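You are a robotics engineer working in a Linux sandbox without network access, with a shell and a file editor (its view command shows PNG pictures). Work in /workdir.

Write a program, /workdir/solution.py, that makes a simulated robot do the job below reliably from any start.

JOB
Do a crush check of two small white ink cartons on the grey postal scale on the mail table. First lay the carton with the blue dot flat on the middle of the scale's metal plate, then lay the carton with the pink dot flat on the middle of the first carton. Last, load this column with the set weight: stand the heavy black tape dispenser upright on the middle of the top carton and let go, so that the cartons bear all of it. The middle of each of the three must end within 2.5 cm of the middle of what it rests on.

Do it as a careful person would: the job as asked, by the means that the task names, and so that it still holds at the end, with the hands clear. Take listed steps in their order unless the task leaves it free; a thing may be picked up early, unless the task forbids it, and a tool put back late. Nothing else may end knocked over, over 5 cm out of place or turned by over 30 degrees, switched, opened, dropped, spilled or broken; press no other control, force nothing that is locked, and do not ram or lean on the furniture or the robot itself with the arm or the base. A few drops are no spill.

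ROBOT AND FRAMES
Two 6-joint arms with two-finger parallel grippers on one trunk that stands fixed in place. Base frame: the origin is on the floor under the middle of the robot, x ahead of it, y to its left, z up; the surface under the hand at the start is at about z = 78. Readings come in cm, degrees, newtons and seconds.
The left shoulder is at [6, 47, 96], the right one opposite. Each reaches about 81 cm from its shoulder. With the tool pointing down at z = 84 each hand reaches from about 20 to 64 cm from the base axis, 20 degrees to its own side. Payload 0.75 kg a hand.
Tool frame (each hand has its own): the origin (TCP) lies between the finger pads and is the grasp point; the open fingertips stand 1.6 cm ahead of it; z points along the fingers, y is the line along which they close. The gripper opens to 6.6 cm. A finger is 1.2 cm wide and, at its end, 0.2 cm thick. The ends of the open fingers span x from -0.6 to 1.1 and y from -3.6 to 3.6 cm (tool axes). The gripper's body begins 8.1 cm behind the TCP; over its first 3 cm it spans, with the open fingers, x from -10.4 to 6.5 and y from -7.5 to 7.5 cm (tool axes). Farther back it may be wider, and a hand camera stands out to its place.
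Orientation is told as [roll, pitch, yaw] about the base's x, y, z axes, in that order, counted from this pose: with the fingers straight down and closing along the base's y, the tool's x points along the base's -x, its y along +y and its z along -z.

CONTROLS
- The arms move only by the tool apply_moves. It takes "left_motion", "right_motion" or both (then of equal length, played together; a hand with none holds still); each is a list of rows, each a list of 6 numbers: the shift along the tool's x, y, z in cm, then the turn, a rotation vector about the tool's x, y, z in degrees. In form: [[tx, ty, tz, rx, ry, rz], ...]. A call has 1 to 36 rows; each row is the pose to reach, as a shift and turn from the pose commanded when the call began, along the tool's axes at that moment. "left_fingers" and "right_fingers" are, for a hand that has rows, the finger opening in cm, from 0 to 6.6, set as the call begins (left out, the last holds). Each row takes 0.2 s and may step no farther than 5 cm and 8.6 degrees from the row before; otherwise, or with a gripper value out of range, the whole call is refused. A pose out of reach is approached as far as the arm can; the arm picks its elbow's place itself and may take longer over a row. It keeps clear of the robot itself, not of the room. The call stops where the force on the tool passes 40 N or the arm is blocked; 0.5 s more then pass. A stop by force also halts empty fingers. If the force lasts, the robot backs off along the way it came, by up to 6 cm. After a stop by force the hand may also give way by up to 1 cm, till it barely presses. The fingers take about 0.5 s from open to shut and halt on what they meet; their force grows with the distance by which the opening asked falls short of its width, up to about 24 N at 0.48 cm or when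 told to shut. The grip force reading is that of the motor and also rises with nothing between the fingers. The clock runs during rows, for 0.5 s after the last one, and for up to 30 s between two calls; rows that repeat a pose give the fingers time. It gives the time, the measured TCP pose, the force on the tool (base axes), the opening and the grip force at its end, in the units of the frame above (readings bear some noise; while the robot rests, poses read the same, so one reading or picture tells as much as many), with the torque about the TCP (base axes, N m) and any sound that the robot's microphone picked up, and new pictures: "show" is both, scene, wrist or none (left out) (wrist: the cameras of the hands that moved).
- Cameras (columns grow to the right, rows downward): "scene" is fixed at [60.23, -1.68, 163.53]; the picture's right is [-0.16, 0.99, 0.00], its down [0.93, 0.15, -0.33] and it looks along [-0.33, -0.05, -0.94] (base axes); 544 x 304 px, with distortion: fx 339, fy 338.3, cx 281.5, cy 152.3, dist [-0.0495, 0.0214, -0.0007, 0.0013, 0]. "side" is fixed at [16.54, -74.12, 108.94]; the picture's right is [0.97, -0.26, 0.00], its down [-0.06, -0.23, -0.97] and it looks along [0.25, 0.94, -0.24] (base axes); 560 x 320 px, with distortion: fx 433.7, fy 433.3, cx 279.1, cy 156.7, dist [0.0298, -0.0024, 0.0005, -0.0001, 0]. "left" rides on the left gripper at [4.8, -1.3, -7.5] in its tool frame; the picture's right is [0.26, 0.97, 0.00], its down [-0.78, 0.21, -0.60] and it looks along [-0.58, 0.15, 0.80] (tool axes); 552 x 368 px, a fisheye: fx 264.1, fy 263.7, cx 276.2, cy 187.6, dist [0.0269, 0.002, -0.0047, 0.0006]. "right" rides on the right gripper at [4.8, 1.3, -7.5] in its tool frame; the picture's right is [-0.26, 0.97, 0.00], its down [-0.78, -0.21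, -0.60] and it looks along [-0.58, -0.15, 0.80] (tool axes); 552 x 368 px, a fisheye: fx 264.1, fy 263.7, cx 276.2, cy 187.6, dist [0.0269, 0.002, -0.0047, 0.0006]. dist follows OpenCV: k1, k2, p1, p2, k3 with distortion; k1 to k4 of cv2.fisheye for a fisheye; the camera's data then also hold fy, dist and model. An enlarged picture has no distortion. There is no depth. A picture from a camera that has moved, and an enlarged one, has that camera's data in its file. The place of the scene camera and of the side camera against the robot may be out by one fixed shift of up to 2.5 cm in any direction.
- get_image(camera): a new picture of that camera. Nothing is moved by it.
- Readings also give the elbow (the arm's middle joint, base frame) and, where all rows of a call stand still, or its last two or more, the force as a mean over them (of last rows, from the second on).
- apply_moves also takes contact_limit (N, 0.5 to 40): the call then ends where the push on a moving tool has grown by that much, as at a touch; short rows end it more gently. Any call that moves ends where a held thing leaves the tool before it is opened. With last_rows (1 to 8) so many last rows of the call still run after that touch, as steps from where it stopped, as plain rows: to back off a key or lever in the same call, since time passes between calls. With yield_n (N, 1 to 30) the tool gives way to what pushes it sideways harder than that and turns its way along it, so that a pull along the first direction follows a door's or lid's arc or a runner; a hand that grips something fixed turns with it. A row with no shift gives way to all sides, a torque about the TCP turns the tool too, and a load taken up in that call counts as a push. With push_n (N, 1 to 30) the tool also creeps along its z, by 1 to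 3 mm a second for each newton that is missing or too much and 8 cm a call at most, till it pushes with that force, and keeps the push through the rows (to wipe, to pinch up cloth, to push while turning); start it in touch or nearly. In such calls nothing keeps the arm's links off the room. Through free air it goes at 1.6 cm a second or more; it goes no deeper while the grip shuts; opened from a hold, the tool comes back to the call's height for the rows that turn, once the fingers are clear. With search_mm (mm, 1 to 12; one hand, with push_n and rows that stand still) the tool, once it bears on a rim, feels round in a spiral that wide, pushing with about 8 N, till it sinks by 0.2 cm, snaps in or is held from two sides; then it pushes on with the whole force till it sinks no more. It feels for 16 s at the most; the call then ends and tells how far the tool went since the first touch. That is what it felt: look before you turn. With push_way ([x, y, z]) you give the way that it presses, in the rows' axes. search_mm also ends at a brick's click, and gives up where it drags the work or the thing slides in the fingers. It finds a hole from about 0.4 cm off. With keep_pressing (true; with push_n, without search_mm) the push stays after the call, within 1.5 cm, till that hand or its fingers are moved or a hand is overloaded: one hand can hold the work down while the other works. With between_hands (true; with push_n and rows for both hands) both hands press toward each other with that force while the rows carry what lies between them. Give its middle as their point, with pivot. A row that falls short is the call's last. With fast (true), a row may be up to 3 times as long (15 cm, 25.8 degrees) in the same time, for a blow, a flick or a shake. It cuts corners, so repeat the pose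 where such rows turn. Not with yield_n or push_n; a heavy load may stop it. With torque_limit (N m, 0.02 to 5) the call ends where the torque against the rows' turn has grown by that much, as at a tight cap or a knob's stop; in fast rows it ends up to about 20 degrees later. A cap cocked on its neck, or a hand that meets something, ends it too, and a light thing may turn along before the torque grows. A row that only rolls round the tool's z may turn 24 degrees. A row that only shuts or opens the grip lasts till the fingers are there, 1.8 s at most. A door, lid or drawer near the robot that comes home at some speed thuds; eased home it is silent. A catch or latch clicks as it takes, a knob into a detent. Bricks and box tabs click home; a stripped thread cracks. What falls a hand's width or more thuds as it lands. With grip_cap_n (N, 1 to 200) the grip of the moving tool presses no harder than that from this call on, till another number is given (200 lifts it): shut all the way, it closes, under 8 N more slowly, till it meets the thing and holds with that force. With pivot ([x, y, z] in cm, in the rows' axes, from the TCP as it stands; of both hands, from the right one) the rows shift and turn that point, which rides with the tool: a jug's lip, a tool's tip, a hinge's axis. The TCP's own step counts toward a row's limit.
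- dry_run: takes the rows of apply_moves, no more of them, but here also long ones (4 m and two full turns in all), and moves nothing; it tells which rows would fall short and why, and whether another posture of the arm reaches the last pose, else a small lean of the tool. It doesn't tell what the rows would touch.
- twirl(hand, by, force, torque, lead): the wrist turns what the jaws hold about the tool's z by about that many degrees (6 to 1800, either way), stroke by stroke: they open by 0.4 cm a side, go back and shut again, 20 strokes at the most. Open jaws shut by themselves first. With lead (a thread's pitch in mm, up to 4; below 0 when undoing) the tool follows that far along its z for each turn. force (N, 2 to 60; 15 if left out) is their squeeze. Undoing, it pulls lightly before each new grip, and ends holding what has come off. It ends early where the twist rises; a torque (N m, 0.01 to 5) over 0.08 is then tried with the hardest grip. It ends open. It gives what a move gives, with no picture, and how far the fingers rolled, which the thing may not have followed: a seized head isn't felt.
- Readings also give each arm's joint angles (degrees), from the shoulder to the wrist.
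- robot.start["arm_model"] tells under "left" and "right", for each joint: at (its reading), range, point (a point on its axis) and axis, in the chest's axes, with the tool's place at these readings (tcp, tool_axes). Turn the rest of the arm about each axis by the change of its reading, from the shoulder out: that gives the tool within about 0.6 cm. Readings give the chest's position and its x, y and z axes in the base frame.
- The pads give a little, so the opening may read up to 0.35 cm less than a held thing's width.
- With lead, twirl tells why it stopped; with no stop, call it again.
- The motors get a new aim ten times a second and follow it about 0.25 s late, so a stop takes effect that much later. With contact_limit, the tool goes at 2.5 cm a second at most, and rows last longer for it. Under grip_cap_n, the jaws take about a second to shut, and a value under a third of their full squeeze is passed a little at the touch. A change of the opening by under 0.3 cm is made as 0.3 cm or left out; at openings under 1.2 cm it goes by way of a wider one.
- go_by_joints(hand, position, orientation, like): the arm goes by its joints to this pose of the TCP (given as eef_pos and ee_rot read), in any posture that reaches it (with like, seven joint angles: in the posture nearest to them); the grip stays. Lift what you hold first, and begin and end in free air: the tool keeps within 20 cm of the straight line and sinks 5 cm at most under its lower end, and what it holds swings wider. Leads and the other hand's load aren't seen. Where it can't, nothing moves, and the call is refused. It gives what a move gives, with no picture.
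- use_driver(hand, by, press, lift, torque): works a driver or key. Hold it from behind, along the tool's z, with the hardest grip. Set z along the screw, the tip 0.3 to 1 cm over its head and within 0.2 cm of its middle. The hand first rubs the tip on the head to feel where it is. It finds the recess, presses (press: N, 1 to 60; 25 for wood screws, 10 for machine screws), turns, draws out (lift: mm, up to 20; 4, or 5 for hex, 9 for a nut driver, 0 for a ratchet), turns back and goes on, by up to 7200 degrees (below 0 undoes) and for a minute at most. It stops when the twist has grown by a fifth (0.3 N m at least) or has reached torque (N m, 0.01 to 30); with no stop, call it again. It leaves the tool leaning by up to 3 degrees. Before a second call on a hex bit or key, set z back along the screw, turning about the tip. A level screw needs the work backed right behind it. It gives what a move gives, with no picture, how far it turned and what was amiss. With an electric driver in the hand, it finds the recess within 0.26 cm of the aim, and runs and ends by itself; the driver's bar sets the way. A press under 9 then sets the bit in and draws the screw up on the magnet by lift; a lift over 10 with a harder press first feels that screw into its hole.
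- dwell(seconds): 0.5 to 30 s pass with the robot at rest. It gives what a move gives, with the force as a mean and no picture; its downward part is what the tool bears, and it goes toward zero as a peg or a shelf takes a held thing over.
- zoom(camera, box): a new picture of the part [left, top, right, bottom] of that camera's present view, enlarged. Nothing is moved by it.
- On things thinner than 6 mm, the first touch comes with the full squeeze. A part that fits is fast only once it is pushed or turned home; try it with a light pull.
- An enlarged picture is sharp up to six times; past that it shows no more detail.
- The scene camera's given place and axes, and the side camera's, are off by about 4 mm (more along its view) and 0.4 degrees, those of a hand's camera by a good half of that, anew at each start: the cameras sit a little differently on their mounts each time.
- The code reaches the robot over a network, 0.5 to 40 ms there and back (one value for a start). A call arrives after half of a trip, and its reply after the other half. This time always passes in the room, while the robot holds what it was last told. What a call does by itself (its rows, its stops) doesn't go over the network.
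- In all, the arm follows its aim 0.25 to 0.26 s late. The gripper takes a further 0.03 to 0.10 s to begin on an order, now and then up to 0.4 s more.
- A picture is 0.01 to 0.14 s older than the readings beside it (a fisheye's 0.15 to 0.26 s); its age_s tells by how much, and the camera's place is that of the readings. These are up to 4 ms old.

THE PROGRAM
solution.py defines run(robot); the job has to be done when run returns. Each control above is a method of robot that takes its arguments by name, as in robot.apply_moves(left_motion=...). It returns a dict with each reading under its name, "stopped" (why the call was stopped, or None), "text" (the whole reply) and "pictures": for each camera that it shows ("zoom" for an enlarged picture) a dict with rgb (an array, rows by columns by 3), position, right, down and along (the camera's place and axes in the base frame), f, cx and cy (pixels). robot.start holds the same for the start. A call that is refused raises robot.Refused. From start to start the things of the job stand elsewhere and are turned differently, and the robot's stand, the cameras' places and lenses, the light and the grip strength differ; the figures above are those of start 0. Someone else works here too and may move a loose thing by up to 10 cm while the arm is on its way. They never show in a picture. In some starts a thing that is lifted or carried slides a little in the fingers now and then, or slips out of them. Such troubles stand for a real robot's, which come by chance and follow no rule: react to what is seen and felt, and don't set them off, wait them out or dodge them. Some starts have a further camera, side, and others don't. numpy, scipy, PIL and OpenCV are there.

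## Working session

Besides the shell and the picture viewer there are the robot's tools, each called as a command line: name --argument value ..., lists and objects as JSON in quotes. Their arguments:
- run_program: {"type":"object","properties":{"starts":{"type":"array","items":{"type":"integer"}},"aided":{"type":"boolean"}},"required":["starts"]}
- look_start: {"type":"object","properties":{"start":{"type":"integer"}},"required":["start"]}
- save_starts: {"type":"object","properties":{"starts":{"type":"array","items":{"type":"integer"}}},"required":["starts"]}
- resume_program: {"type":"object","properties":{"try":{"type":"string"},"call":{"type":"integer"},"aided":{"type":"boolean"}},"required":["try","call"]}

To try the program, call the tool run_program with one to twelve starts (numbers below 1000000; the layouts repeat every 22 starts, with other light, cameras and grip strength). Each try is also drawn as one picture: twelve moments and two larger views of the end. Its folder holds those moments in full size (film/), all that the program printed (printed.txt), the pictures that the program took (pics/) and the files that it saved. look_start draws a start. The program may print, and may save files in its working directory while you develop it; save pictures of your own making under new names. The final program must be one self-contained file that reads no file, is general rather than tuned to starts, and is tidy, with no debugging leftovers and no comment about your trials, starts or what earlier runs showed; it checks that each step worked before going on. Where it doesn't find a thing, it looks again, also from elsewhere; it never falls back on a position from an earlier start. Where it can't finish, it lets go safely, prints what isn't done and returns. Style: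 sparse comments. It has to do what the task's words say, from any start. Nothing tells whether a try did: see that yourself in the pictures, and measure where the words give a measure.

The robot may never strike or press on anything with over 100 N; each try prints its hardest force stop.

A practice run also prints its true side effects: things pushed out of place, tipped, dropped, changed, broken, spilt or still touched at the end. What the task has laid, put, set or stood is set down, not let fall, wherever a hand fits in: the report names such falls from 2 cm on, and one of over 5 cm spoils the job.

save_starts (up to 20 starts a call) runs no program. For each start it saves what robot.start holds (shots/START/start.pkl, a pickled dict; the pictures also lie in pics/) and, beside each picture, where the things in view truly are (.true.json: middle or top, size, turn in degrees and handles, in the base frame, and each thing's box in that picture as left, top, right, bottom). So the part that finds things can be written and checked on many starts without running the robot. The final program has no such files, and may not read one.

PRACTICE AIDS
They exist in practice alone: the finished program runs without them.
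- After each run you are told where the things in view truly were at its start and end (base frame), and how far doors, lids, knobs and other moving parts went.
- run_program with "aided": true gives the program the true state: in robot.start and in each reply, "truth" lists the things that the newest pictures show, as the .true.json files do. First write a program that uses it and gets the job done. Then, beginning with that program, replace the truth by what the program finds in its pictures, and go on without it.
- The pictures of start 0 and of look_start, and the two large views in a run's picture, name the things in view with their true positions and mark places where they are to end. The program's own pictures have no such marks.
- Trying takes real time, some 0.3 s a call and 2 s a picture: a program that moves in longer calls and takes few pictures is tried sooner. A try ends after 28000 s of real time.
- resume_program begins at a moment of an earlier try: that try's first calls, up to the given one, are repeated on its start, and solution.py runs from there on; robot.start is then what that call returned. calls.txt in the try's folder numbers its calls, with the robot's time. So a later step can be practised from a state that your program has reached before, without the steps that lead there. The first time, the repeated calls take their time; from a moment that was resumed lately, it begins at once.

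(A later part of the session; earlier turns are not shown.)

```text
truly, at the start (base frame, cm): cyan ink box middle [37.6, -2.0, 79.2], turned 90.0 degrees; postal scale pan top [56.0, 17.0, 82.4], turned -90.0 degrees; magenta ink box middle [54.4, 2.1, 79.2], turned 90.0 degrees; tape dispenser middle [50.8, -12.9, 81.6], turned -180.0 degrees; postal scale unit switch middle [43.8, 10.0, 81.5], turned to -7.0 degrees (shut -7.0, open 7.0); postal scale tare button middle [43.8, 22.2, 81.3], slid to -0.0 (shut 0.0, open 0.2); postal scale power button middle [43.8, 24.8, 81.3], slid to -0.0 (shut 0.0, open 0.2); postal scale middle [53.0, 17.0, 79.5], turned -90.0 degrees; scale pan middle [56.0, 17.0, 82.1], slid to 0.05 (shut -0.1, open 0.7); disc duplicator copy button middle [69.7, -14.0, 95.5], slid to -0.0 (shut 0.0, open 0.2); disc duplicator check button middle [69.7, -17.3, 95.5], slid to -0.0 (shut 0.0, open 0.2); blunt pencil middle [57.0, -30.2, 78.4], turned -93.0 degrees; blunt pencil middle [60.0, -30.2, 78.4], turned -84.0 degrees; disc duplicator power switch middle [74.0, -17.0, 98.5], turned to -7.0 degrees (shut -7.0, open 7.0)
truly, at the end (base frame, cm): cyan ink box middle [56.6, 17.4, 83.4], turned 63.0 degrees; postal scale pan top [56.0, 17.0, 82.2], turned -90.0 degrees; magenta ink box middle [56.3, 17.4, 85.8], turned 63.0 degrees; tape dispenser middle [56.4, 17.6, 90.6], turned 153.0 degrees; coaster with transfer middle [45.0, -56.0, 78.2], turned -85.0 degrees; postal scale power button middle [43.8, 24.8, 81.3], slid to -0.0 (shut 0.0, open 0.2); postal scale tare button middle [43.8, 22.2, 81.3], slid to -0.0 (shut 0.0, open 0.2); coaster with transfer middle [45.0, -67.0, 78.2], turned -80.0 degrees; coaster heat press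 power switch middle [60.5, -49.0, 80.1], turned to -7.0 degrees (shut -7.0, open 7.0); blunt pencil middle [57.0, -30.2, 78.4], turned -93.0 degrees
truly, parts that move: postal scale unit switch turns from -7 (shut) to 7 (open) degrees: -7 at the start, -7 to -7 on the way, -7 at the end; postal scale tare button slides from 0 (shut) to 2 (open) mm: -0 at the start, -0 to -0 on the way, -0 at the end; postal scale power button slides from 0 (shut) to 2 (open) mm: -0 at the start, -0 to -0 on the way, -0 at the end; scale pan slides from -1 (shut) to 7 (open) mm: 0.5 at the start, 0.5 to 2.5 on the way, 2.2 at the end; disc duplicator copy button slides from 0 (shut) to 2 (open) mm: -0 at the start, -0 to -0 on the way, -0 at the end; disc duplicator check button slides from 0 (shut) to 2 (open) mm: -0 at the start, -0 to -0 on the way, -0 at the end; disc duplicator power switch turns from -7 (shut) to 7 (open) degrees: -7 at the start, -7 to -7 on the way, -7 at the end; coaster heat press power switch turns from -7 (shut) to 7 (open) degrees: -7 at the start, -7 to -7 on the way, -7 at the end
stack: blue carton, left hand
the blue carton has shifted
stack: blue carton, left hand
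pull: pink carton, left hand
stack: pink carton, left hand
the fingers are held up at the pink carton
stack: pink carton, left hand
relay: tape dispenser, right hand
stack: tape dispenser, left hand
done

start 114: the program ran to its end; ended at 212 s after 117 calls; force stops 0; side effects: none; picture: runs/030_start114/film.png
truly, at the start (base frame, cm): cyan ink box middle [33.5, 0.7, 79.2], turned 90.0 degrees; postal scale pan top [51.0, 22.0, 82.4], turned -90.0 degrees; magenta ink box middle [51.6, 0.6, 79.2], turned 90.0 degrees; tape dispenser middle [54.5, -9.1, 81.6], turned -180.0 degrees; postal scale unit switch middle [38.8, 15.0, 81.5], turned to -7.0 degrees (shut -7.0, open 7.0); postal scale tare button middle [38.8, 27.2, 81.3], slid to -0.0 (shut 0.0, open 0.2); postal scale power button middle [38.8, 29.8, 81.3], slid to -0.0 (shut 0.0, open 0.2); scale pan middle [51.0, 22.0, 82.1], slid to 0.05 (shut -0.1, open 0.7); postal scale middle [48.0, 22.0, 79.5], turned -90.0 degrees; disc duplicator check button middle [64.7, -12.3, 95.5], slid to -0.0 (shut 0.0, open 0.2); blunt pencil middle [52.0, -25.2, 78.4], turned -93.0 degrees; disc duplicator copy button middle [64.7, -9.0, 95.5], slid to -0.0 (shut 0.0, open 0.2); blunt pencil middle [55.0, -25.2, 78.4], turned -84.0 degrees; disc duplicator power switch middle [69.0, -12.0, 98.5], turned to -7.0 degrees (shut -7.0, open 7.0); duplicator master tray middle [70.7, -6.0, 87.3], slid to 0.0 (shut 0.0, open 14.5); mail table far left drawer middle [48.3, 2.7, 65.6], slid to 0.0 (shut 0.0, open 35.2)
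truly, at the end (base frame, cm): cyan ink box middle [51.0, 21.5, 83.4], turned 61.0 degrees; postal scale pan top [51.0, 22.0, 82.2], turned -90.0 degrees; magenta ink box middle [50.7, 20.9, 85.8], turned 59.0 degrees; tape dispenser middle [50.9, 21.6, 90.6], turned -27.0 degrees; coaster with transfer middle [40.0, -51.0, 78.2], turned -85.0 degrees; postal scale power button middle [38.8, 29.8, 81.3], slid to -0.0 (shut 0.0, open 0.2); postal scale tare button middle [38.8, 27.2, 81.3], slid to -0.0 (shut 0.0, open 0.2); coaster with transfer middle [40.0, -62.0, 78.2], turned -80.0 degrees; coaster heat press power switch middle [55.5, -44.0, 80.1], turned to -7.0 degrees (shut -7.0, open 7.0); postal scale unit switch middle [38.8, 15.0, 81.5], turned to -7.0 degrees (shut -7.0, open 7.0); postal scale middle [48.0, 22.0, 79.5], turned -90.0 degrees; scale pan middle [51.0, 22.0, 81.9], slid to 0.23 (shut -0.1, open 0.7); blunt pencil middle [52.0, -25.2, 78.4], turned -93.0 degrees; blunt pencil middle [55.0, -25.2, 78.4], turned -84.0 degrees
truly, parts that move: postal scale unit switch turns from -7 (shut) to 7 (open) degrees: -7 at the start, -7 to -7 on the way, -7 at the end; postal scale tare button slides from 0 (shut) to 2 (open) mm: -0 at the start, -0 to -0 on the way, -0 at the end; postal scale power button slides from 0 (shut) to 2 (open) mm: -0 at the start, -0 to -0 on the way, -0 at the end; scale pan slides from -1 (shut) to 7 (open) mm: 0.5 at the start, 0.5 to 2.8 on the way, 2.3 at the end; disc duplicator check button slides from 0 (shut) to 2 (open) mm: -0 at the start, -0 to -0 on the way, -0 at the end; disc duplicator copy button slides from 0 (shut) to 2 (open) mm: -0 at the start, -0 to -0 on the way, -0 at the end; disc duplicator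 power switch turns from -7 (shut) to 7 (open) degrees: -7 at the start, -7 to -7 on the way, -7 at the end; duplicator master tray slides from 0 (shut) to 145 (open) mm: 0 at the start, 0 to 0 on the way, 0 at the end
stack: blue carton, left hand
stack: pink carton, left hand
relay: tape dispenser, right hand
stack: tape dispenser, left hand
done

start 115: the program ran to its end; ended at 329 s after 162 calls; force stops 0; side effects: scale was pushed out of place; picture: runs/030_start115/film.png
truly, at the start (base frame, cm): cyan ink box middle [36.8, -3.2, 79.2], turned 90.0 degrees; postal scale pan top [51.0, 12.0, 82.4], turned -90.0 degrees; magenta ink box middle [55.4, -4.9, 79.2], turned 90.0 degrees; tape dispenser middle [43.2, -19.1, 81.6], turned -180.0 degrees; disc duplicator check button middle [64.7, -22.3, 95.5], slid to -0.0 (shut 0.0, open 0.2); blunt pencil middle [52.0, -35.2, 78.4], turned -93.0 degrees; disc duplicator copy button middle [64.7, -19.0, 95.5], slid to -0.0 (shut 0.0, open 0.2); blunt pencil middle [55.0, -35.2, 78.4], turned -84.0 degrees; disc duplicator power switch middle [69.0, -22.0, 98.5], turned to -7.0 degrees (shut -7.0, open 7.0); postal scale unit switch middle [38.8, 5.0, 81.5], turned to -7.0 degrees (shut -7.0, open 7.0); postal scale tare button middle [38.8, 17.2, 81.3], slid to -0.0 (shut 0.0, open 0.2); postal scale power button middle [38.8, 19.8, 81.3], slid to -0.0 (shut 0.0, open 0.2); duplicator master tray middle [70.7, -16.0, 87.3], slid to 0.0 (shut 0.0, open 14.5); scale pan middle [51.0, 12.0, 82.1], slid to 0.05 (shut -0.1, open 0.7); postal scale middle [48.0, 12.0, 79.5], turned -90.0 degrees; duplicator copy tray middle [70.7, -16.0, 80.5], slid to 0.0 (shut 0.0, open 14.5)
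truly, at the end (base frame, cm): cyan ink box middle [49.5, 11.1, 80.7], turned 51.0 degrees; postal scale pan top [59.8, 25.8, 82.4], turned -91.0 degrees; magenta ink box middle [35.6, -5.5, 79.2], turned 60.0 degrees; tape dispenser middle [43.2, -19.1, 81.6], turned -180.0 degrees; postal scale power button middle [47.7, 33.8, 81.3], slid to -0.0 (shut 0.0, open 0.2); coaster with transfer middle [40.0, -61.0, 78.2], turned -85.0 degrees; postal scale tare button middle [47.7, 31.2, 81.3], slid to -0.0 (shut 0.0, open 0.2); blunt pencil middle [52.0, -35.2, 78.4], turned -93.0 degrees; coaster heat press power switch middle [55.5, -54.0, 80.1], turned to -7.0 degrees (shut -7.0, open 7.0); coaster with transfer middle [40.0, -72.0, 78.2], turned -80.0 degrees; postal scale unit switch middle [47.5, 19.0, 81.5], turned to -7.0 degrees (shut -7.0, open 7.0); blunt pencil middle [55.0, -35.2, 78.4], turned -84.0 degrees; postal scale middle [56.8, 25.9, 79.5], turned -91.0 degrees
truly, parts that move: disc duplicator check button slides from 0 (shut) to 2 (open) mm: -0 at the start, -0 to -0 on the way, -0 at the end; disc duplicator copy button slides from 0 (shut) to 2 (open) mm: -0 at the start, -0 to -0 on the way, -0 at the end; disc duplicator power switch turns from -7 (shut) to 7 (open) degrees: -7 at the start, -7 to -7 on the way, -7 at the end; postal scale unit switch turns from -7 (shut) to 7 (open) degrees: -7 at the start, -7 to -7 on the way, -7 at the end; postal scale tare button slides from 0 (shut) to 2 (open) mm: -0 at the start, -0 to -0 on the way, -0 at the end; postal scale power button slides from 0 (shut) to 2 (open) mm: -0 at the start, -0 to -0 on the way, -0 at the end; duplicator master tray slides from 0 (shut) to 145 (open) mm: 0 at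 the start, 0 to 0 on the way, 0 at the end; scale pan slides from -1 (shut) to 7 (open) mm: 0.5 at the start, 0.5 to 1.5 on the way, 0.5 at the end
stack: blue carton, left hand
relay: pink carton, right hand
no way to take the blue carton
no way to take the blue carton
no way to take the blue carton
no way to take the blue carton
no way to take the blue carton
no way to take the blue carton
no way to take the blue carton
no way to take the blue carton
no way to take the blue carton
no way to take the blue carton
no way to take the blue carton
no way to take the blue carton
no way to take the blue carton
no way to take the blue carton
no way to take the blue carton
not done: the blue carton is not in place, the pink carton is not in place, the tape dispenser is not in place

start 116: the program ran to its end; ended at 344 s after 184 calls; force stops 0; side effects: none; picture: runs/030_start116/film.png
truly, at the start (base frame, cm): cyan ink box middle [38.0, -10.5, 79.2], turned 90.0 degrees; postal scale pan top [51.0, 12.0, 82.4], turned -90.0 degrees; magenta ink box middle [43.0, -3.2, 79.2], turned 90.0 degrees; tape dispenser middle [36.4, -21.7, 81.6], turned -180.0 degrees; postal scale unit switch middle [38.8, 5.0, 81.5], turned to -7.0 degrees (shut -7.0, open 7.0); postal scale tare button middle [38.8, 17.2, 81.3], slid to -0.0 (shut 0.0, open 0.2); postal scale power button middle [38.8, 19.8, 81.3], slid to -0.0 (shut 0.0, open 0.2); scale pan middle [51.0, 12.0, 82.1], slid to 0.05 (shut -0.1, open 0.7); postal scale middle [48.0, 12.0, 79.5], turned -90.0 degrees; disc duplicator copy button middle [64.7, -19.0, 95.5], slid to -0.0 (shut 0.0, open 0.2); disc duplicator check button middle [64.7, -22.3, 95.5], slid to -0.0 (shut 0.0,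 open 0.2); disc duplicator power switch middle [69.0, -22.0, 98.5], turned to -7.0 degrees (shut -7.0, open 7.0); mail table far left drawer middle [48.3, -7.3, 65.6], slid to 0.0 (shut 0.0, open 35.2); blunt pencil middle [52.0, -35.2, 78.4], turned -93.0 degrees; label printer print button middle [71.6, 13.0, 86.8], slid to -0.0 (shut 0.0, open 0.2); blunt pencil middle [55.0, -35.2, 78.4], turned -84.0 degrees
truly, at the end (base frame, cm): cyan ink box middle [51.8, 12.8, 83.4], turned 55.0 degrees; postal scale pan top [51.0, 12.0, 82.2], turned -90.0 degrees; magenta ink box middle [51.5, 12.7, 85.8], turned 54.0 degrees; tape dispenser middle [51.7, 12.8, 90.6], turned 143.0 degrees; coaster with transfer middle [40.0, -61.0, 78.2], turned -85.0 degrees; postal scale power button middle [38.8, 19.8, 81.3], slid to -0.0 (shut 0.0, open 0.2); postal scale tare button middle [38.8, 17.2, 81.3], slid to -0.0 (shut 0.0, open 0.2); blunt pencil middle [52.0, -35.2, 78.4], turned -93.0 degrees; coaster heat press power switch middle [55.5, -54.0, 80.1], turned to -7.0 degrees (shut -7.0, open 7.0); coaster with transfer middle [40.0, -72.0, 78.2], turned -80.0 degrees; blunt pencil middle [55.0, -35.2, 78.4], turned -84.0 degrees
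truly, parts that move: postal scale unit switch turns from -7 (shut) to 7 (open) degrees: -7 at the start, -7 to -7 on the way, -7 at the end; postal scale tare button slides from 0 (shut) to 2 (open) mm: -0 at the start, -0 to -0 on the way, -0 at the end; postal scale power button slides from 0 (shut) to 2 (open) mm: -0 at the start, -0 to -0 on the way, -0 at the end; scale pan slides from -1 (shut) to 7 (open) mm: 0.5 at the start, 0.5 to 2.3 on the way, 2.3 at the end; disc duplicator copy button slides from 0 (shut) to 2 (open) mm: -0 at the start, -0 to -0 on the way, -0 at the end; disc duplicator check button slides from 0 (shut) to 2 (open) mm: -0 at the start, -0 to -0 on the way, -0 at the end; disc duplicator power switch turns from -7 (shut) to 7 (open) degrees: -7 at the start, -7 to -7 on the way, -7 at the end; mail table far left drawer slides from 0 (shut) to 352 (open) mm: 0 at the start, 0 to 0 on the way, 0 at the end
relay: blue carton, right hand
stack: blue carton, left hand
the blue carton has shifted
stack: blue carton, left hand
stack: pink carton, left hand
the left arm was stopped
stack: pink carton, left hand
relay: tape dispenser, right hand
stack: tape dispenser, left hand
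no way to take the tape dispenser
done

start 117: the program ran to its end; ended at 221 s after 118 calls; force stops 0; side effects: none; picture: runs/030_start117/film.png
truly, at the start (base frame, cm): cyan ink box middle [34.2, -5.3, 79.2], turned 90.0 degrees; postal scale pan top [51.0, 17.0, 82.4], turned -90.0 degrees; magenta ink box middle [47.7, -1.8, 79.2], turned 90.0 degrees; tape dispenser middle [40.2, -12.6, 81.6], turned -180.0 degrees; postal scale unit switch middle [38.8, 10.0, 81.5], turned to -7.0 degrees (shut -7.0, open 7.0); postal scale tare button middle [38.8, 22.2, 81.3], slid to -0.0 (shut 0.0, open 0.2); postal scale power button middle [38.8, 24.8, 81.3], slid to -0.0 (shut 0.0, open 0.2); scale pan middle [51.0, 17.0, 82.1], slid to 0.05 (shut -0.1, open 0.7); postal scale middle [48.0, 17.0, 79.5], turned -90.0 degrees; disc duplicator copy button middle [64.7, -14.0, 95.5], slid to -0.0 (shut 0.0, open 0.2); disc duplicator check button middle [64.7, -17.3, 95.5], slid to -0.0 (shut 0.0, open 0.2); blunt pencil middle [52.0, -30.2, 78.4], turned -93.0 degrees; disc duplicator power switch middle [69.0, -17.0, 98.5], turned to -7.0 degrees (shut -7.0, open 7.0); blunt pencil middle [55.0, -30.2, 78.4], turned -84.0 degrees; duplicator master tray middle [70.7, -11.0, 87.3], slid to 0.0 (shut 0.0, open 14.5); label printer print button middle [71.6, 18.0, 86.8], slid to -0.0 (shut 0.0, open 0.2)
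truly, at the end (base frame, cm): cyan ink box middle [51.1, 17.0, 83.4], turned 56.0 degrees; postal scale pan top [51.0, 17.0, 82.2], turned -90.0 degrees; magenta ink box middle [51.2, 16.9, 85.8], turned 56.0 degrees; tape dispenser middle [51.2, 17.0, 90.6], turned 147.0 degrees; coaster with transfer middle [40.0, -56.0, 78.2], turned -85.0 degrees; postal scale power button middle [38.8, 24.8, 81.3], slid to -0.0 (shut 0.0, open 0.2); postal scale tare button middle [38.8, 22.2, 81.3], slid to -0.0 (shut 0.0, open 0.2); coaster with transfer middle [40.0, -67.0, 78.2], turned -80.0 degrees; coaster heat press power switch middle [55.5, -49.0, 80.1], turned to -7.0 degrees (shut -7.0, open 7.0); blunt pencil middle [52.0, -30.2, 78.4], turned -93.0 degrees; blunt pencil middle [55.0, -30.2, 78.4], turned -84.0 degrees; postal scale middle [48.0, 17.0, 79.5], turned -90.0 degrees; postal scale unit switch middle [38.8, 10.0, 81.5], turned to -7.0 degrees (shut -7.0, open 7.0); scale pan middle [51.0, 17.0, 81.9], slid to 0.22 (shut -0.1, open 0.7)
truly, parts that move: postal scale unit switch turns from -7 (shut) to 7 (open) degrees: -7 at the start, -7 to -7 on the way, -7 at the end; postal scale tare button slides from 0 (shut) to 2 (open) mm: -0 at the start, -0 to -0 on the way, -0 at the end; postal scale power button slides from 0 (shut) to 2 (open) mm: -0 at the start, -0 to -0 on the way, -0 at the end; scale pan slides from -1 (shut) to 7 (open) mm: 0.5 at the start, 0.5 to 2.8 on the way, 2.2 at the end; disc duplicator copy button slides from 0 (shut) to 2 (open) mm: -0 at the start, -0 to -0 on the way, -0 at the end; disc duplicator check button slides from 0 (shut) to 2 (open) mm: -0 at the start, -0 to -0 on the way, -0 at the end; disc duplicator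 power switch turns from -7 (shut) to 7 (open) degrees: -7 at the start, -7 to -7 on the way, -7 at the end; duplicator master tray slides from 0 (shut) to 145 (open) mm: 0 at the start, 0 to 0 on the way, 0 at the end
stack: blue carton, left hand
stack: pink carton, left hand
relay: tape dispenser, right hand
stack: tape dispenser, left hand
done

start 118: the program ran to its end; ended at 343 s after 191 calls; force stops 0; side effects: none; picture: runs/030_start118/film.png
truly, at the start (base frame, cm): cyan ink box middle [44.8, -7.6, 79.2], turned 90.0 degrees; postal scale pan top [51.0, 12.0, 82.4], turned -90.0 degrees; magenta ink box middle [55.6, -20.2, 79.2], turned 90.0 degrees; tape dispenser middle [41.9, -17.9, 81.6], turned -180.0 degrees; postal scale unit switch middle [38.8, 5.0, 81.5], turned to -7.0 degrees (shut -7.0, open 7.0); blunt pencil middle [52.0, -35.2, 78.4], turned -93.0 degrees; disc duplicator check button middle [64.7, -22.3, 95.5], slid to -0.0 (shut 0.0, open 0.2); disc duplicator copy button middle [64.7, -19.0, 95.5], slid to -0.0 (shut 0.0, open 0.2); postal scale tare button middle [38.8, 17.2, 81.3], slid to -0.0 (shut 0.0, open 0.2); blunt pencil middle [55.0, -35.2, 78.4], turned -84.0 degrees; postal scale power button middle [38.8, 19.8, 81.3], slid to -0.0 (shut 0.0, open 0.2); disc duplicator power switch middle [69.0, -22.0, 98.5], turned to -7.0 degrees (shut -7.0, open 7.0); scale pan middle [51.0, 12.0, 82.1], slid to 0.05 (shut -0.1, open 0.7); postal scale middle [48.0, 12.0, 79.5], turned -90.0 degrees; duplicator master tray middle [70.7, -16.0, 87.3], slid to 0.0 (shut 0.0, open 14.5); mail table far left drawer middle [48.3, -7.2, 65.6], slid to 0.0 (shut 0.0, open 35.2)
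truly, at the end (base frame, cm): cyan ink box middle [51.9, 12.7, 83.4], turned 52.0 degrees; postal scale pan top [51.1, 12.2, 82.2], turned -91.0 degrees; magenta ink box middle [52.0, 12.7, 85.8], turned 51.0 degrees; tape dispenser middle [52.7, 13.2, 90.6], turned 140.0 degrees; coaster with transfer middle [40.0, -61.0, 78.2], turned -85.0 degrees; postal scale power button middle [39.0, 20.1, 81.3], slid to -0.0 (shut 0.0, open 0.2); postal scale tare button middle [39.0, 17.5, 81.3], slid to -0.0 (shut 0.0, open 0.2); blunt pencil middle [52.0, -35.2, 78.4], turned -93.0 degrees; coaster heat press power switch middle [55.5, -54.0, 80.1], turned to -7.0 degrees (shut -7.0, open 7.0); coaster with transfer middle [40.0, -72.0, 78.2], turned -80.0 degrees; blunt pencil middle [55.0, -35.2, 78.4], turned -84.0 degrees
truly, parts that move: postal scale unit switch turns from -7 (shut) to 7 (open) degrees: -7 at the start, -7 to -7 on the way, -7 at the end; disc duplicator check button slides from 0 (shut) to 2 (open) mm: -0 at the start, -0 to -0 on the way, -0 at the end; disc duplicator copy button slides from 0 (shut) to 2 (open) mm: -0 at the start, -0 to -0 on the way, -0 at the end; postal scale tare button slides from 0 (shut) to 2 (open) mm: -0 at the start, -0 to -0 on the way, -0 at the end; postal scale power button slides from 0 (shut) to 2 (open) mm: -0 at the start, -0 to -0 on the way, -0 at the end; disc duplicator power switch turns from -7 (shut) to 7 (open) degrees: -7 at the start, -7 to -7 on the way, -7 at the end; scale pan slides from -1 (shut) to 7 (open) mm: 0.5 at the start, 0.5 to 2.9 on the way, 2.3 at the end; duplicator master tray slides from 0 (shut) to 145 (open) mm: 0 at the start, 0 to 0 on the way, 0 at the end
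relay: blue carton, right hand
stack: blue carton, left hand
relay: pink carton, right hand
stack: pink carton, left hand
relay: tape dispenser, right hand
stack: tape dispenser, left hand
the tape dispenser has slid in the fingers
stack: tape dispenser, left hand
done

start 119: the program ran to its end; ended at 330 s after 172 calls; force stops 0; side effects: none; picture: runs/030_start119/film.png
truly, at the start (base frame, cm): cyan ink box middle [45.2, -1.1, 79.2], turned 90.0 degrees; postal scale pan top [51.0, 17.0, 82.4], turned -90.0 degrees; magenta ink box middle [56.4, -11.6, 79.2], turned 90.0 degrees; tape dispenser middle [36.4, -9.9, 81.6], turned -180.0 degrees; postal scale unit switch middle [38.8, 10.0, 81.5], turned to -7.0 degrees (shut -7.0, open 7.0); postal scale tare button middle [38.8, 22.2, 81.3], slid to -0.0 (shut 0.0, open 0.2); postal scale power button middle [38.8, 24.8, 81.3], slid to -0.0 (shut 0.0, open 0.2); postal scale middle [48.0, 17.0, 79.5], turned -90.0 degrees; scale pan middle [51.0, 17.0, 82.1], slid to 0.05 (shut -0.1, open 0.7); disc duplicator copy button middle [64.7, -14.0, 95.5], slid to -0.0 (shut 0.0, open 0.2); disc duplicator check button middle [64.7, -17.3, 95.5], slid to -0.0 (shut 0.0, open 0.2); blunt pencil middle [52.0, -30.2, 78.4], turned -93.0 degrees; disc duplicator power switch middle [69.0, -17.0, 98.5], turned to -7.0 degrees (shut -7.0, open 7.0); mail table far left drawer middle [48.3, -2.3, 65.6], slid to 0.0 (shut 0.0, open 35.2); blunt pencil middle [55.0, -30.2, 78.4], turned -84.0 degrees; label printer print button middle [71.6, 18.0, 86.8], slid to -0.0 (shut 0.0, open 0.2)
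truly, at the end (base frame, cm): cyan ink box middle [50.9, 16.5, 83.4], turned 55.0 degrees; postal scale pan top [51.0, 17.0, 82.2], turned -90.0 degrees; magenta ink box middle [51.0, 16.5, 85.8], turned 55.0 degrees; tape dispenser middle [50.6, 16.5, 90.6], turned 143.0 degrees; coaster with transfer middle [40.0, -56.0, 78.2], turned -85.0 degrees; postal scale power button middle [38.8, 24.8, 81.3], slid to -0.0 (shut 0.0, open 0.2); postal scale tare button middle [38.8, 22.2, 81.3], slid to -0.0 (shut 0.0, open 0.2); coaster with transfer middle [40.0, -67.0, 78.2], turned -80.0 degrees; coaster heat press power switch middle [55.5, -49.0, 80.1], turned to -7.0 degrees (shut -7.0, open 7.0); blunt pencil middle [52.0, -30.2, 78.4], turned -93.0 degrees; blunt pencil middle [55.0, -30.2, 78.4], turned -84.0 degrees; postal scale middle [48.0, 17.0, 79.5], turned -90.0 degrees; postal scale unit switch middle [38.8, 10.0, 81.5], turned to -7.0 degrees (shut -7.0, open 7.0); scale pan middle [51.0, 17.0, 81.9], slid to 0.23 (shut -0.1, open 0.7)
truly, parts that move: postal scale unit switch turns from -7 (shut) to 7 (open) degrees: -7 at the start, -7 to -7 on the way, -7 at the end; postal scale tare button slides from 0 (shut) to 2 (open) mm: -0 at the start, -0 to -0 on the way, -0 at the end; postal scale power button slides from 0 (shut) to 2 (open) mm: -0 at the start, -0 to -0 on the way, -0 at the end; scale pan slides from -1 (shut) to 7 (open) mm: 0.5 at the start, 0.5 to 3.4 on the way, 2.3 at the end; disc duplicator copy button slides from 0 (shut) to 2 (open) mm: -0 at the start, -0 to -0 on the way, -0 at the end; disc duplicator check button slides from 0 (shut) to 2 (open) mm: -0 at the start, -0 to -0 on the way, -0 at the end; disc duplicator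 power switch turns from -7 (shut) to 7 (open) degrees: -7 at the start, -7 to -7 on the way, -7 at the end; mail table far left drawer slides from 0 (shut) to 352 (open) mm: 0 at the start, 0 to 0 on the way, 0 at the end
pull: blue carton, left hand
stack: blue carton, left hand
relay: pink carton, right hand
stack: pink carton, left hand
relay: tape dispenser, right hand
stack: tape dispenser, left hand
the tape dispenser has shifted
stack: tape dispenser, left hand
done

start 120: the program ran to its end; ended at 251 s after 134 calls; force stops 0; side effects: none; picture: runs/030_start120/film.png
truly, at the start (base frame, cm): cyan ink box middle [39.5, -3.9, 79.2], turned 90.0 degrees; postal scale pan top [51.0, 17.0, 82.4], turned -90.0 degrees; magenta ink box middle [53.6, 2.3, 79.2], turned 90.0 degrees; tape dispenser middle [52.6, -12.3, 81.6], turned -180.0 degrees; postal scale tare button middle [38.8, 22.2, 81.3], slid to -0.0 (shut 0.0, open 0.2); postal scale power button middle [38.8, 24.8, 81.3], slid to -0.0 (shut 0.0, open 0.2); postal scale unit switch middle [38.8, 10.0, 81.5], turned to -7.0 degrees (shut -7.0, open 7.0); scale pan middle [51.0, 17.0, 82.1], slid to 0.05 (shut -0.1, open 0.7); postal scale middle [48.0, 17.0, 79.5], turned -90.0 degrees; disc duplicator copy button middle [64.7, -14.0, 95.5], slid to -0.0 (shut 0.0, open 0.2); disc duplicator check button middle [64.7, -17.3, 95.5], slid to -0.0 (shut 0.0, open 0.2); disc duplicator power switch middle [69.0, -17.0, 98.5], turned to -7.0 degrees (shut -7.0, open 7.0); blunt pencil middle [52.0, -30.2, 78.4], turned -93.0 degrees; label printer print button middle [71.6, 18.0, 86.8], slid to -0.0 (shut 0.0, open 0.2); label printer power switch middle [71.6, 25.8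, 87.0], turned to -7.0 degrees (shut -7.0, open 7.0); blunt pencil middle [55.0, -30.2, 78.4], turned -84.0 degrees
truly, at the end (base frame, cm): cyan ink box middle [51.1, 17.2, 83.4], turned 60.0 degrees; postal scale pan top [51.0, 17.0, 82.2], turned -90.0 degrees; magenta ink box middle [50.9, 17.2, 85.8], turned 62.0 degrees; tape dispenser middle [50.8, 17.2, 90.6], turned 153.0 degrees; coaster with transfer middle [40.0, -56.0, 78.2], turned -85.0 degrees; postal scale power button middle [38.8, 24.8, 81.3], slid to -0.0 (shut 0.0, open 0.2); postal scale tare button middle [38.8, 22.2, 81.3], slid to -0.0 (shut 0.0, open 0.2); coaster with transfer middle [40.0, -67.0, 78.2], turned -80.0 degrees; coaster heat press power switch middle [55.5, -49.0, 80.1], turned to -7.0 degrees (shut -7.0, open 7.0); blunt pencil middle [52.0, -30.2, 78.4], turned -93.0 degrees; blunt pencil middle [55.0, -30.2, 78.4], turned -84.0 degrees; postal scale middle [48.0, 17.0, 79.5], turned -90.0 degrees; postal scale unit switch middle [38.8, 10.0, 81.5], turned to -7.0 degrees (shut -7.0, open 7.0); scale pan middle [51.0, 17.0, 81.9], slid to 0.23 (shut -0.1, open 0.7)
truly, parts that move: postal scale tare button slides from 0 (shut) to 2 (open) mm: -0 at the start, -0 to -0 on the way, -0 at the end; postal scale power button slides from 0 (shut) to 2 (open) mm: -0 at the start, -0 to -0 on the way, -0 at the end; postal scale unit switch turns from -7 (shut) to 7 (open) degrees: -7 at the start, -7 to -7 on the way, -7 at the end; scale pan slides from -1 (shut) to 7 (open) mm: 0.5 at the start, 0.5 to 2.6 on the way, 2.3 at the end; disc duplicator copy button slides from 0 (shut) to 2 (open) mm: -0 at the start, -0 to -0 on the way, -0 at the end; disc duplicator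 check button slides from 0 (shut) to 2 (open) mm: -0 at the start, -0 to -0 on the way, -0 at the end; disc duplicator power switch turns from -7 (shut) to 7 (open) degrees: -7 at the start, -7 to -7 on the way, -7 at the end; label printer print button slides from 0 (shut) to 2 (open) mm: -0 at the start, -0 to -0 on the way, -0 at the end
stack: blue carton, left hand
pull: pink carton, left hand
stack: pink carton, left hand
relay: tape dispenser, right hand
stack: tape dispenser, left hand
done

start 121: the program ran to its end; ended at 319 s after 169 calls; force stops 0; side effects: none; picture: runs/030_start121/film.png
truly, at the start (base frame, cm): cyan ink box middle [33.6, -14.5, 79.2], turned 90.0 degrees; postal scale pan top [51.0, 17.0, 82.4], turned -90.0 degrees; magenta ink box middle [50.9, 0.9, 79.2], turned 90.0 degrees; tape dispenser middle [39.3, -25.4, 81.6], turned -180.0 degrees; postal scale unit switch middle [38.8, 10.0, 81.5], turned to -7.0 degrees (shut -7.0, open 7.0); postal scale tare button middle [38.8, 22.2, 81.3], slid to -0.0 (shut 0.0, open 0.2); blunt pencil middle [52.0, -30.2, 78.4], turned -93.0 degrees; postal scale power button middle [38.8, 24.8, 81.3], slid to -0.0 (shut 0.0, open 0.2); disc duplicator check button middle [64.7, -17.3, 95.5], slid to -0.0 (shut 0.0, open 0.2); disc duplicator copy button middle [64.7, -14.0, 95.5], slid to -0.0 (shut 0.0, open 0.2); scale pan middle [51.0, 17.0, 82.1], slid to 0.05 (shut -0.1, open 0.7); blunt pencil middle [55.0, -30.2, 78.4], turned -84.0 degrees; postal scale middle [48.0, 17.0, 79.5], turned -90.0 degrees; disc duplicator power switch middle [69.0, -17.0, 98.5], turned to -7.0 degrees (shut -7.0, open 7.0); duplicator master tray middle [70.7, -11.0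, 87.3], slid to 0.0 (shut 0.0, open 14.5); duplicator copy tray middle [70.7, -11.0, 80.5], slid to 0.0 (shut 0.0, open 14.5)
truly, at the end (base frame, cm): cyan ink box middle [51.3, 16.6, 83.4], turned 59.0 degrees; postal scale pan top [51.0, 17.0, 82.2], turned -90.0 degrees; magenta ink box middle [51.2, 16.6, 85.8], turned 60.0 degrees; tape dispenser middle [51.1, 16.4, 90.6], turned 150.0 degrees; coaster with transfer middle [40.0, -56.0, 78.2], turned -85.0 degrees; postal scale power button middle [38.8, 24.8, 81.3], slid to -0.0 (shut 0.0, open 0.2); postal scale tare button middle [38.8, 22.2, 81.3], slid to -0.0 (shut 0.0, open 0.2); coaster with transfer middle [40.0, -67.0, 78.2], turned -80.0 degrees; coaster heat press power switch middle [55.5, -49.0, 80.1], turned to -7.0 degrees (shut -7.0, open 7.0); blunt pencil middle [52.0, -30.2, 78.4], turned -93.0 degrees; blunt pencil middle [55.0, -30.2, 78.4], turned -84.0 degrees; postal scale middle [48.0, 17.0, 79.5], turned -90.0 degrees; postal scale unit switch middle [38.8, 10.0, 81.5], turned to -7.0 degrees (shut -7.0, open 7.0); scale pan middle [51.0, 17.0, 81.9], slid to 0.23 (shut -0.1, open 0.7)
truly, parts that move: postal scale unit switch turns from -7 (shut) to 7 (open) degrees: -7 at the start, -7 to -7 on the way, -7 at the end; postal scale tare button slides from 0 (shut) to 2 (open) mm: -0 at the start, -0 to -0 on the way, -0 at the end; postal scale power button slides from 0 (shut) to 2 (open) mm: -0 at the start, -0 to -0 on the way, -0 at the end; disc duplicator check button slides from 0 (shut) to 2 (open) mm: -0 at the start, -0 to -0 on the way, -0 at the end; disc duplicator copy button slides from 0 (shut) to 2 (open) mm: -0 at the start, -0 to -0 on the way, -0 at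 the end; scale pan slides from -1 (shut) to 7 (open) mm: 0.5 at the start, 0.5 to 3.3 on the way, 2.3 at the end; disc duplicator power switch turns from -7 (shut) to 7 (open) degrees: -7 at the start, -7 to -7 on the way, -7 at the end; duplicator master tray slides from 0 (shut) to 145 (open) mm: 0 at the start, 0 to 0 on the way, 0 at the end
relay: blue carton, right hand
stack: blue carton, left hand
pull: pink carton, left hand
stack: pink carton, left hand
relay: tape dispenser, right hand
the tape dispenser has shifted
relay: tape dispenser, right hand
stack: tape dispenser, left hand
done
```

```bash
cd /workdir; ls; ls runs | tail -20; cat solution.py; wc -l src/*.py dev/core.py
```

```text
dev
pics
runs
shots
solution.py
src
start0
028_start105
028_start106
028_start107
028_start108
028_start109
028_start110
028_start17
029_start109
030_start109
030_start111
030_start112
030_start113
030_start114
030_start115
030_start116
030_start117
030_start118
030_start119
030_start120
030_start121
import sys; sys.path.insert(0,'/workdir/dev'); from wrap import run
   138 src/a_geom.py
    96 src/b_view.py
   277 src/c_things.py
   158 src/d_find.py
   311 src/e_arm.py
   249 src/f_plan.py
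   492 src/g_job.py
  1721 dev/core.py
  3442 total
```

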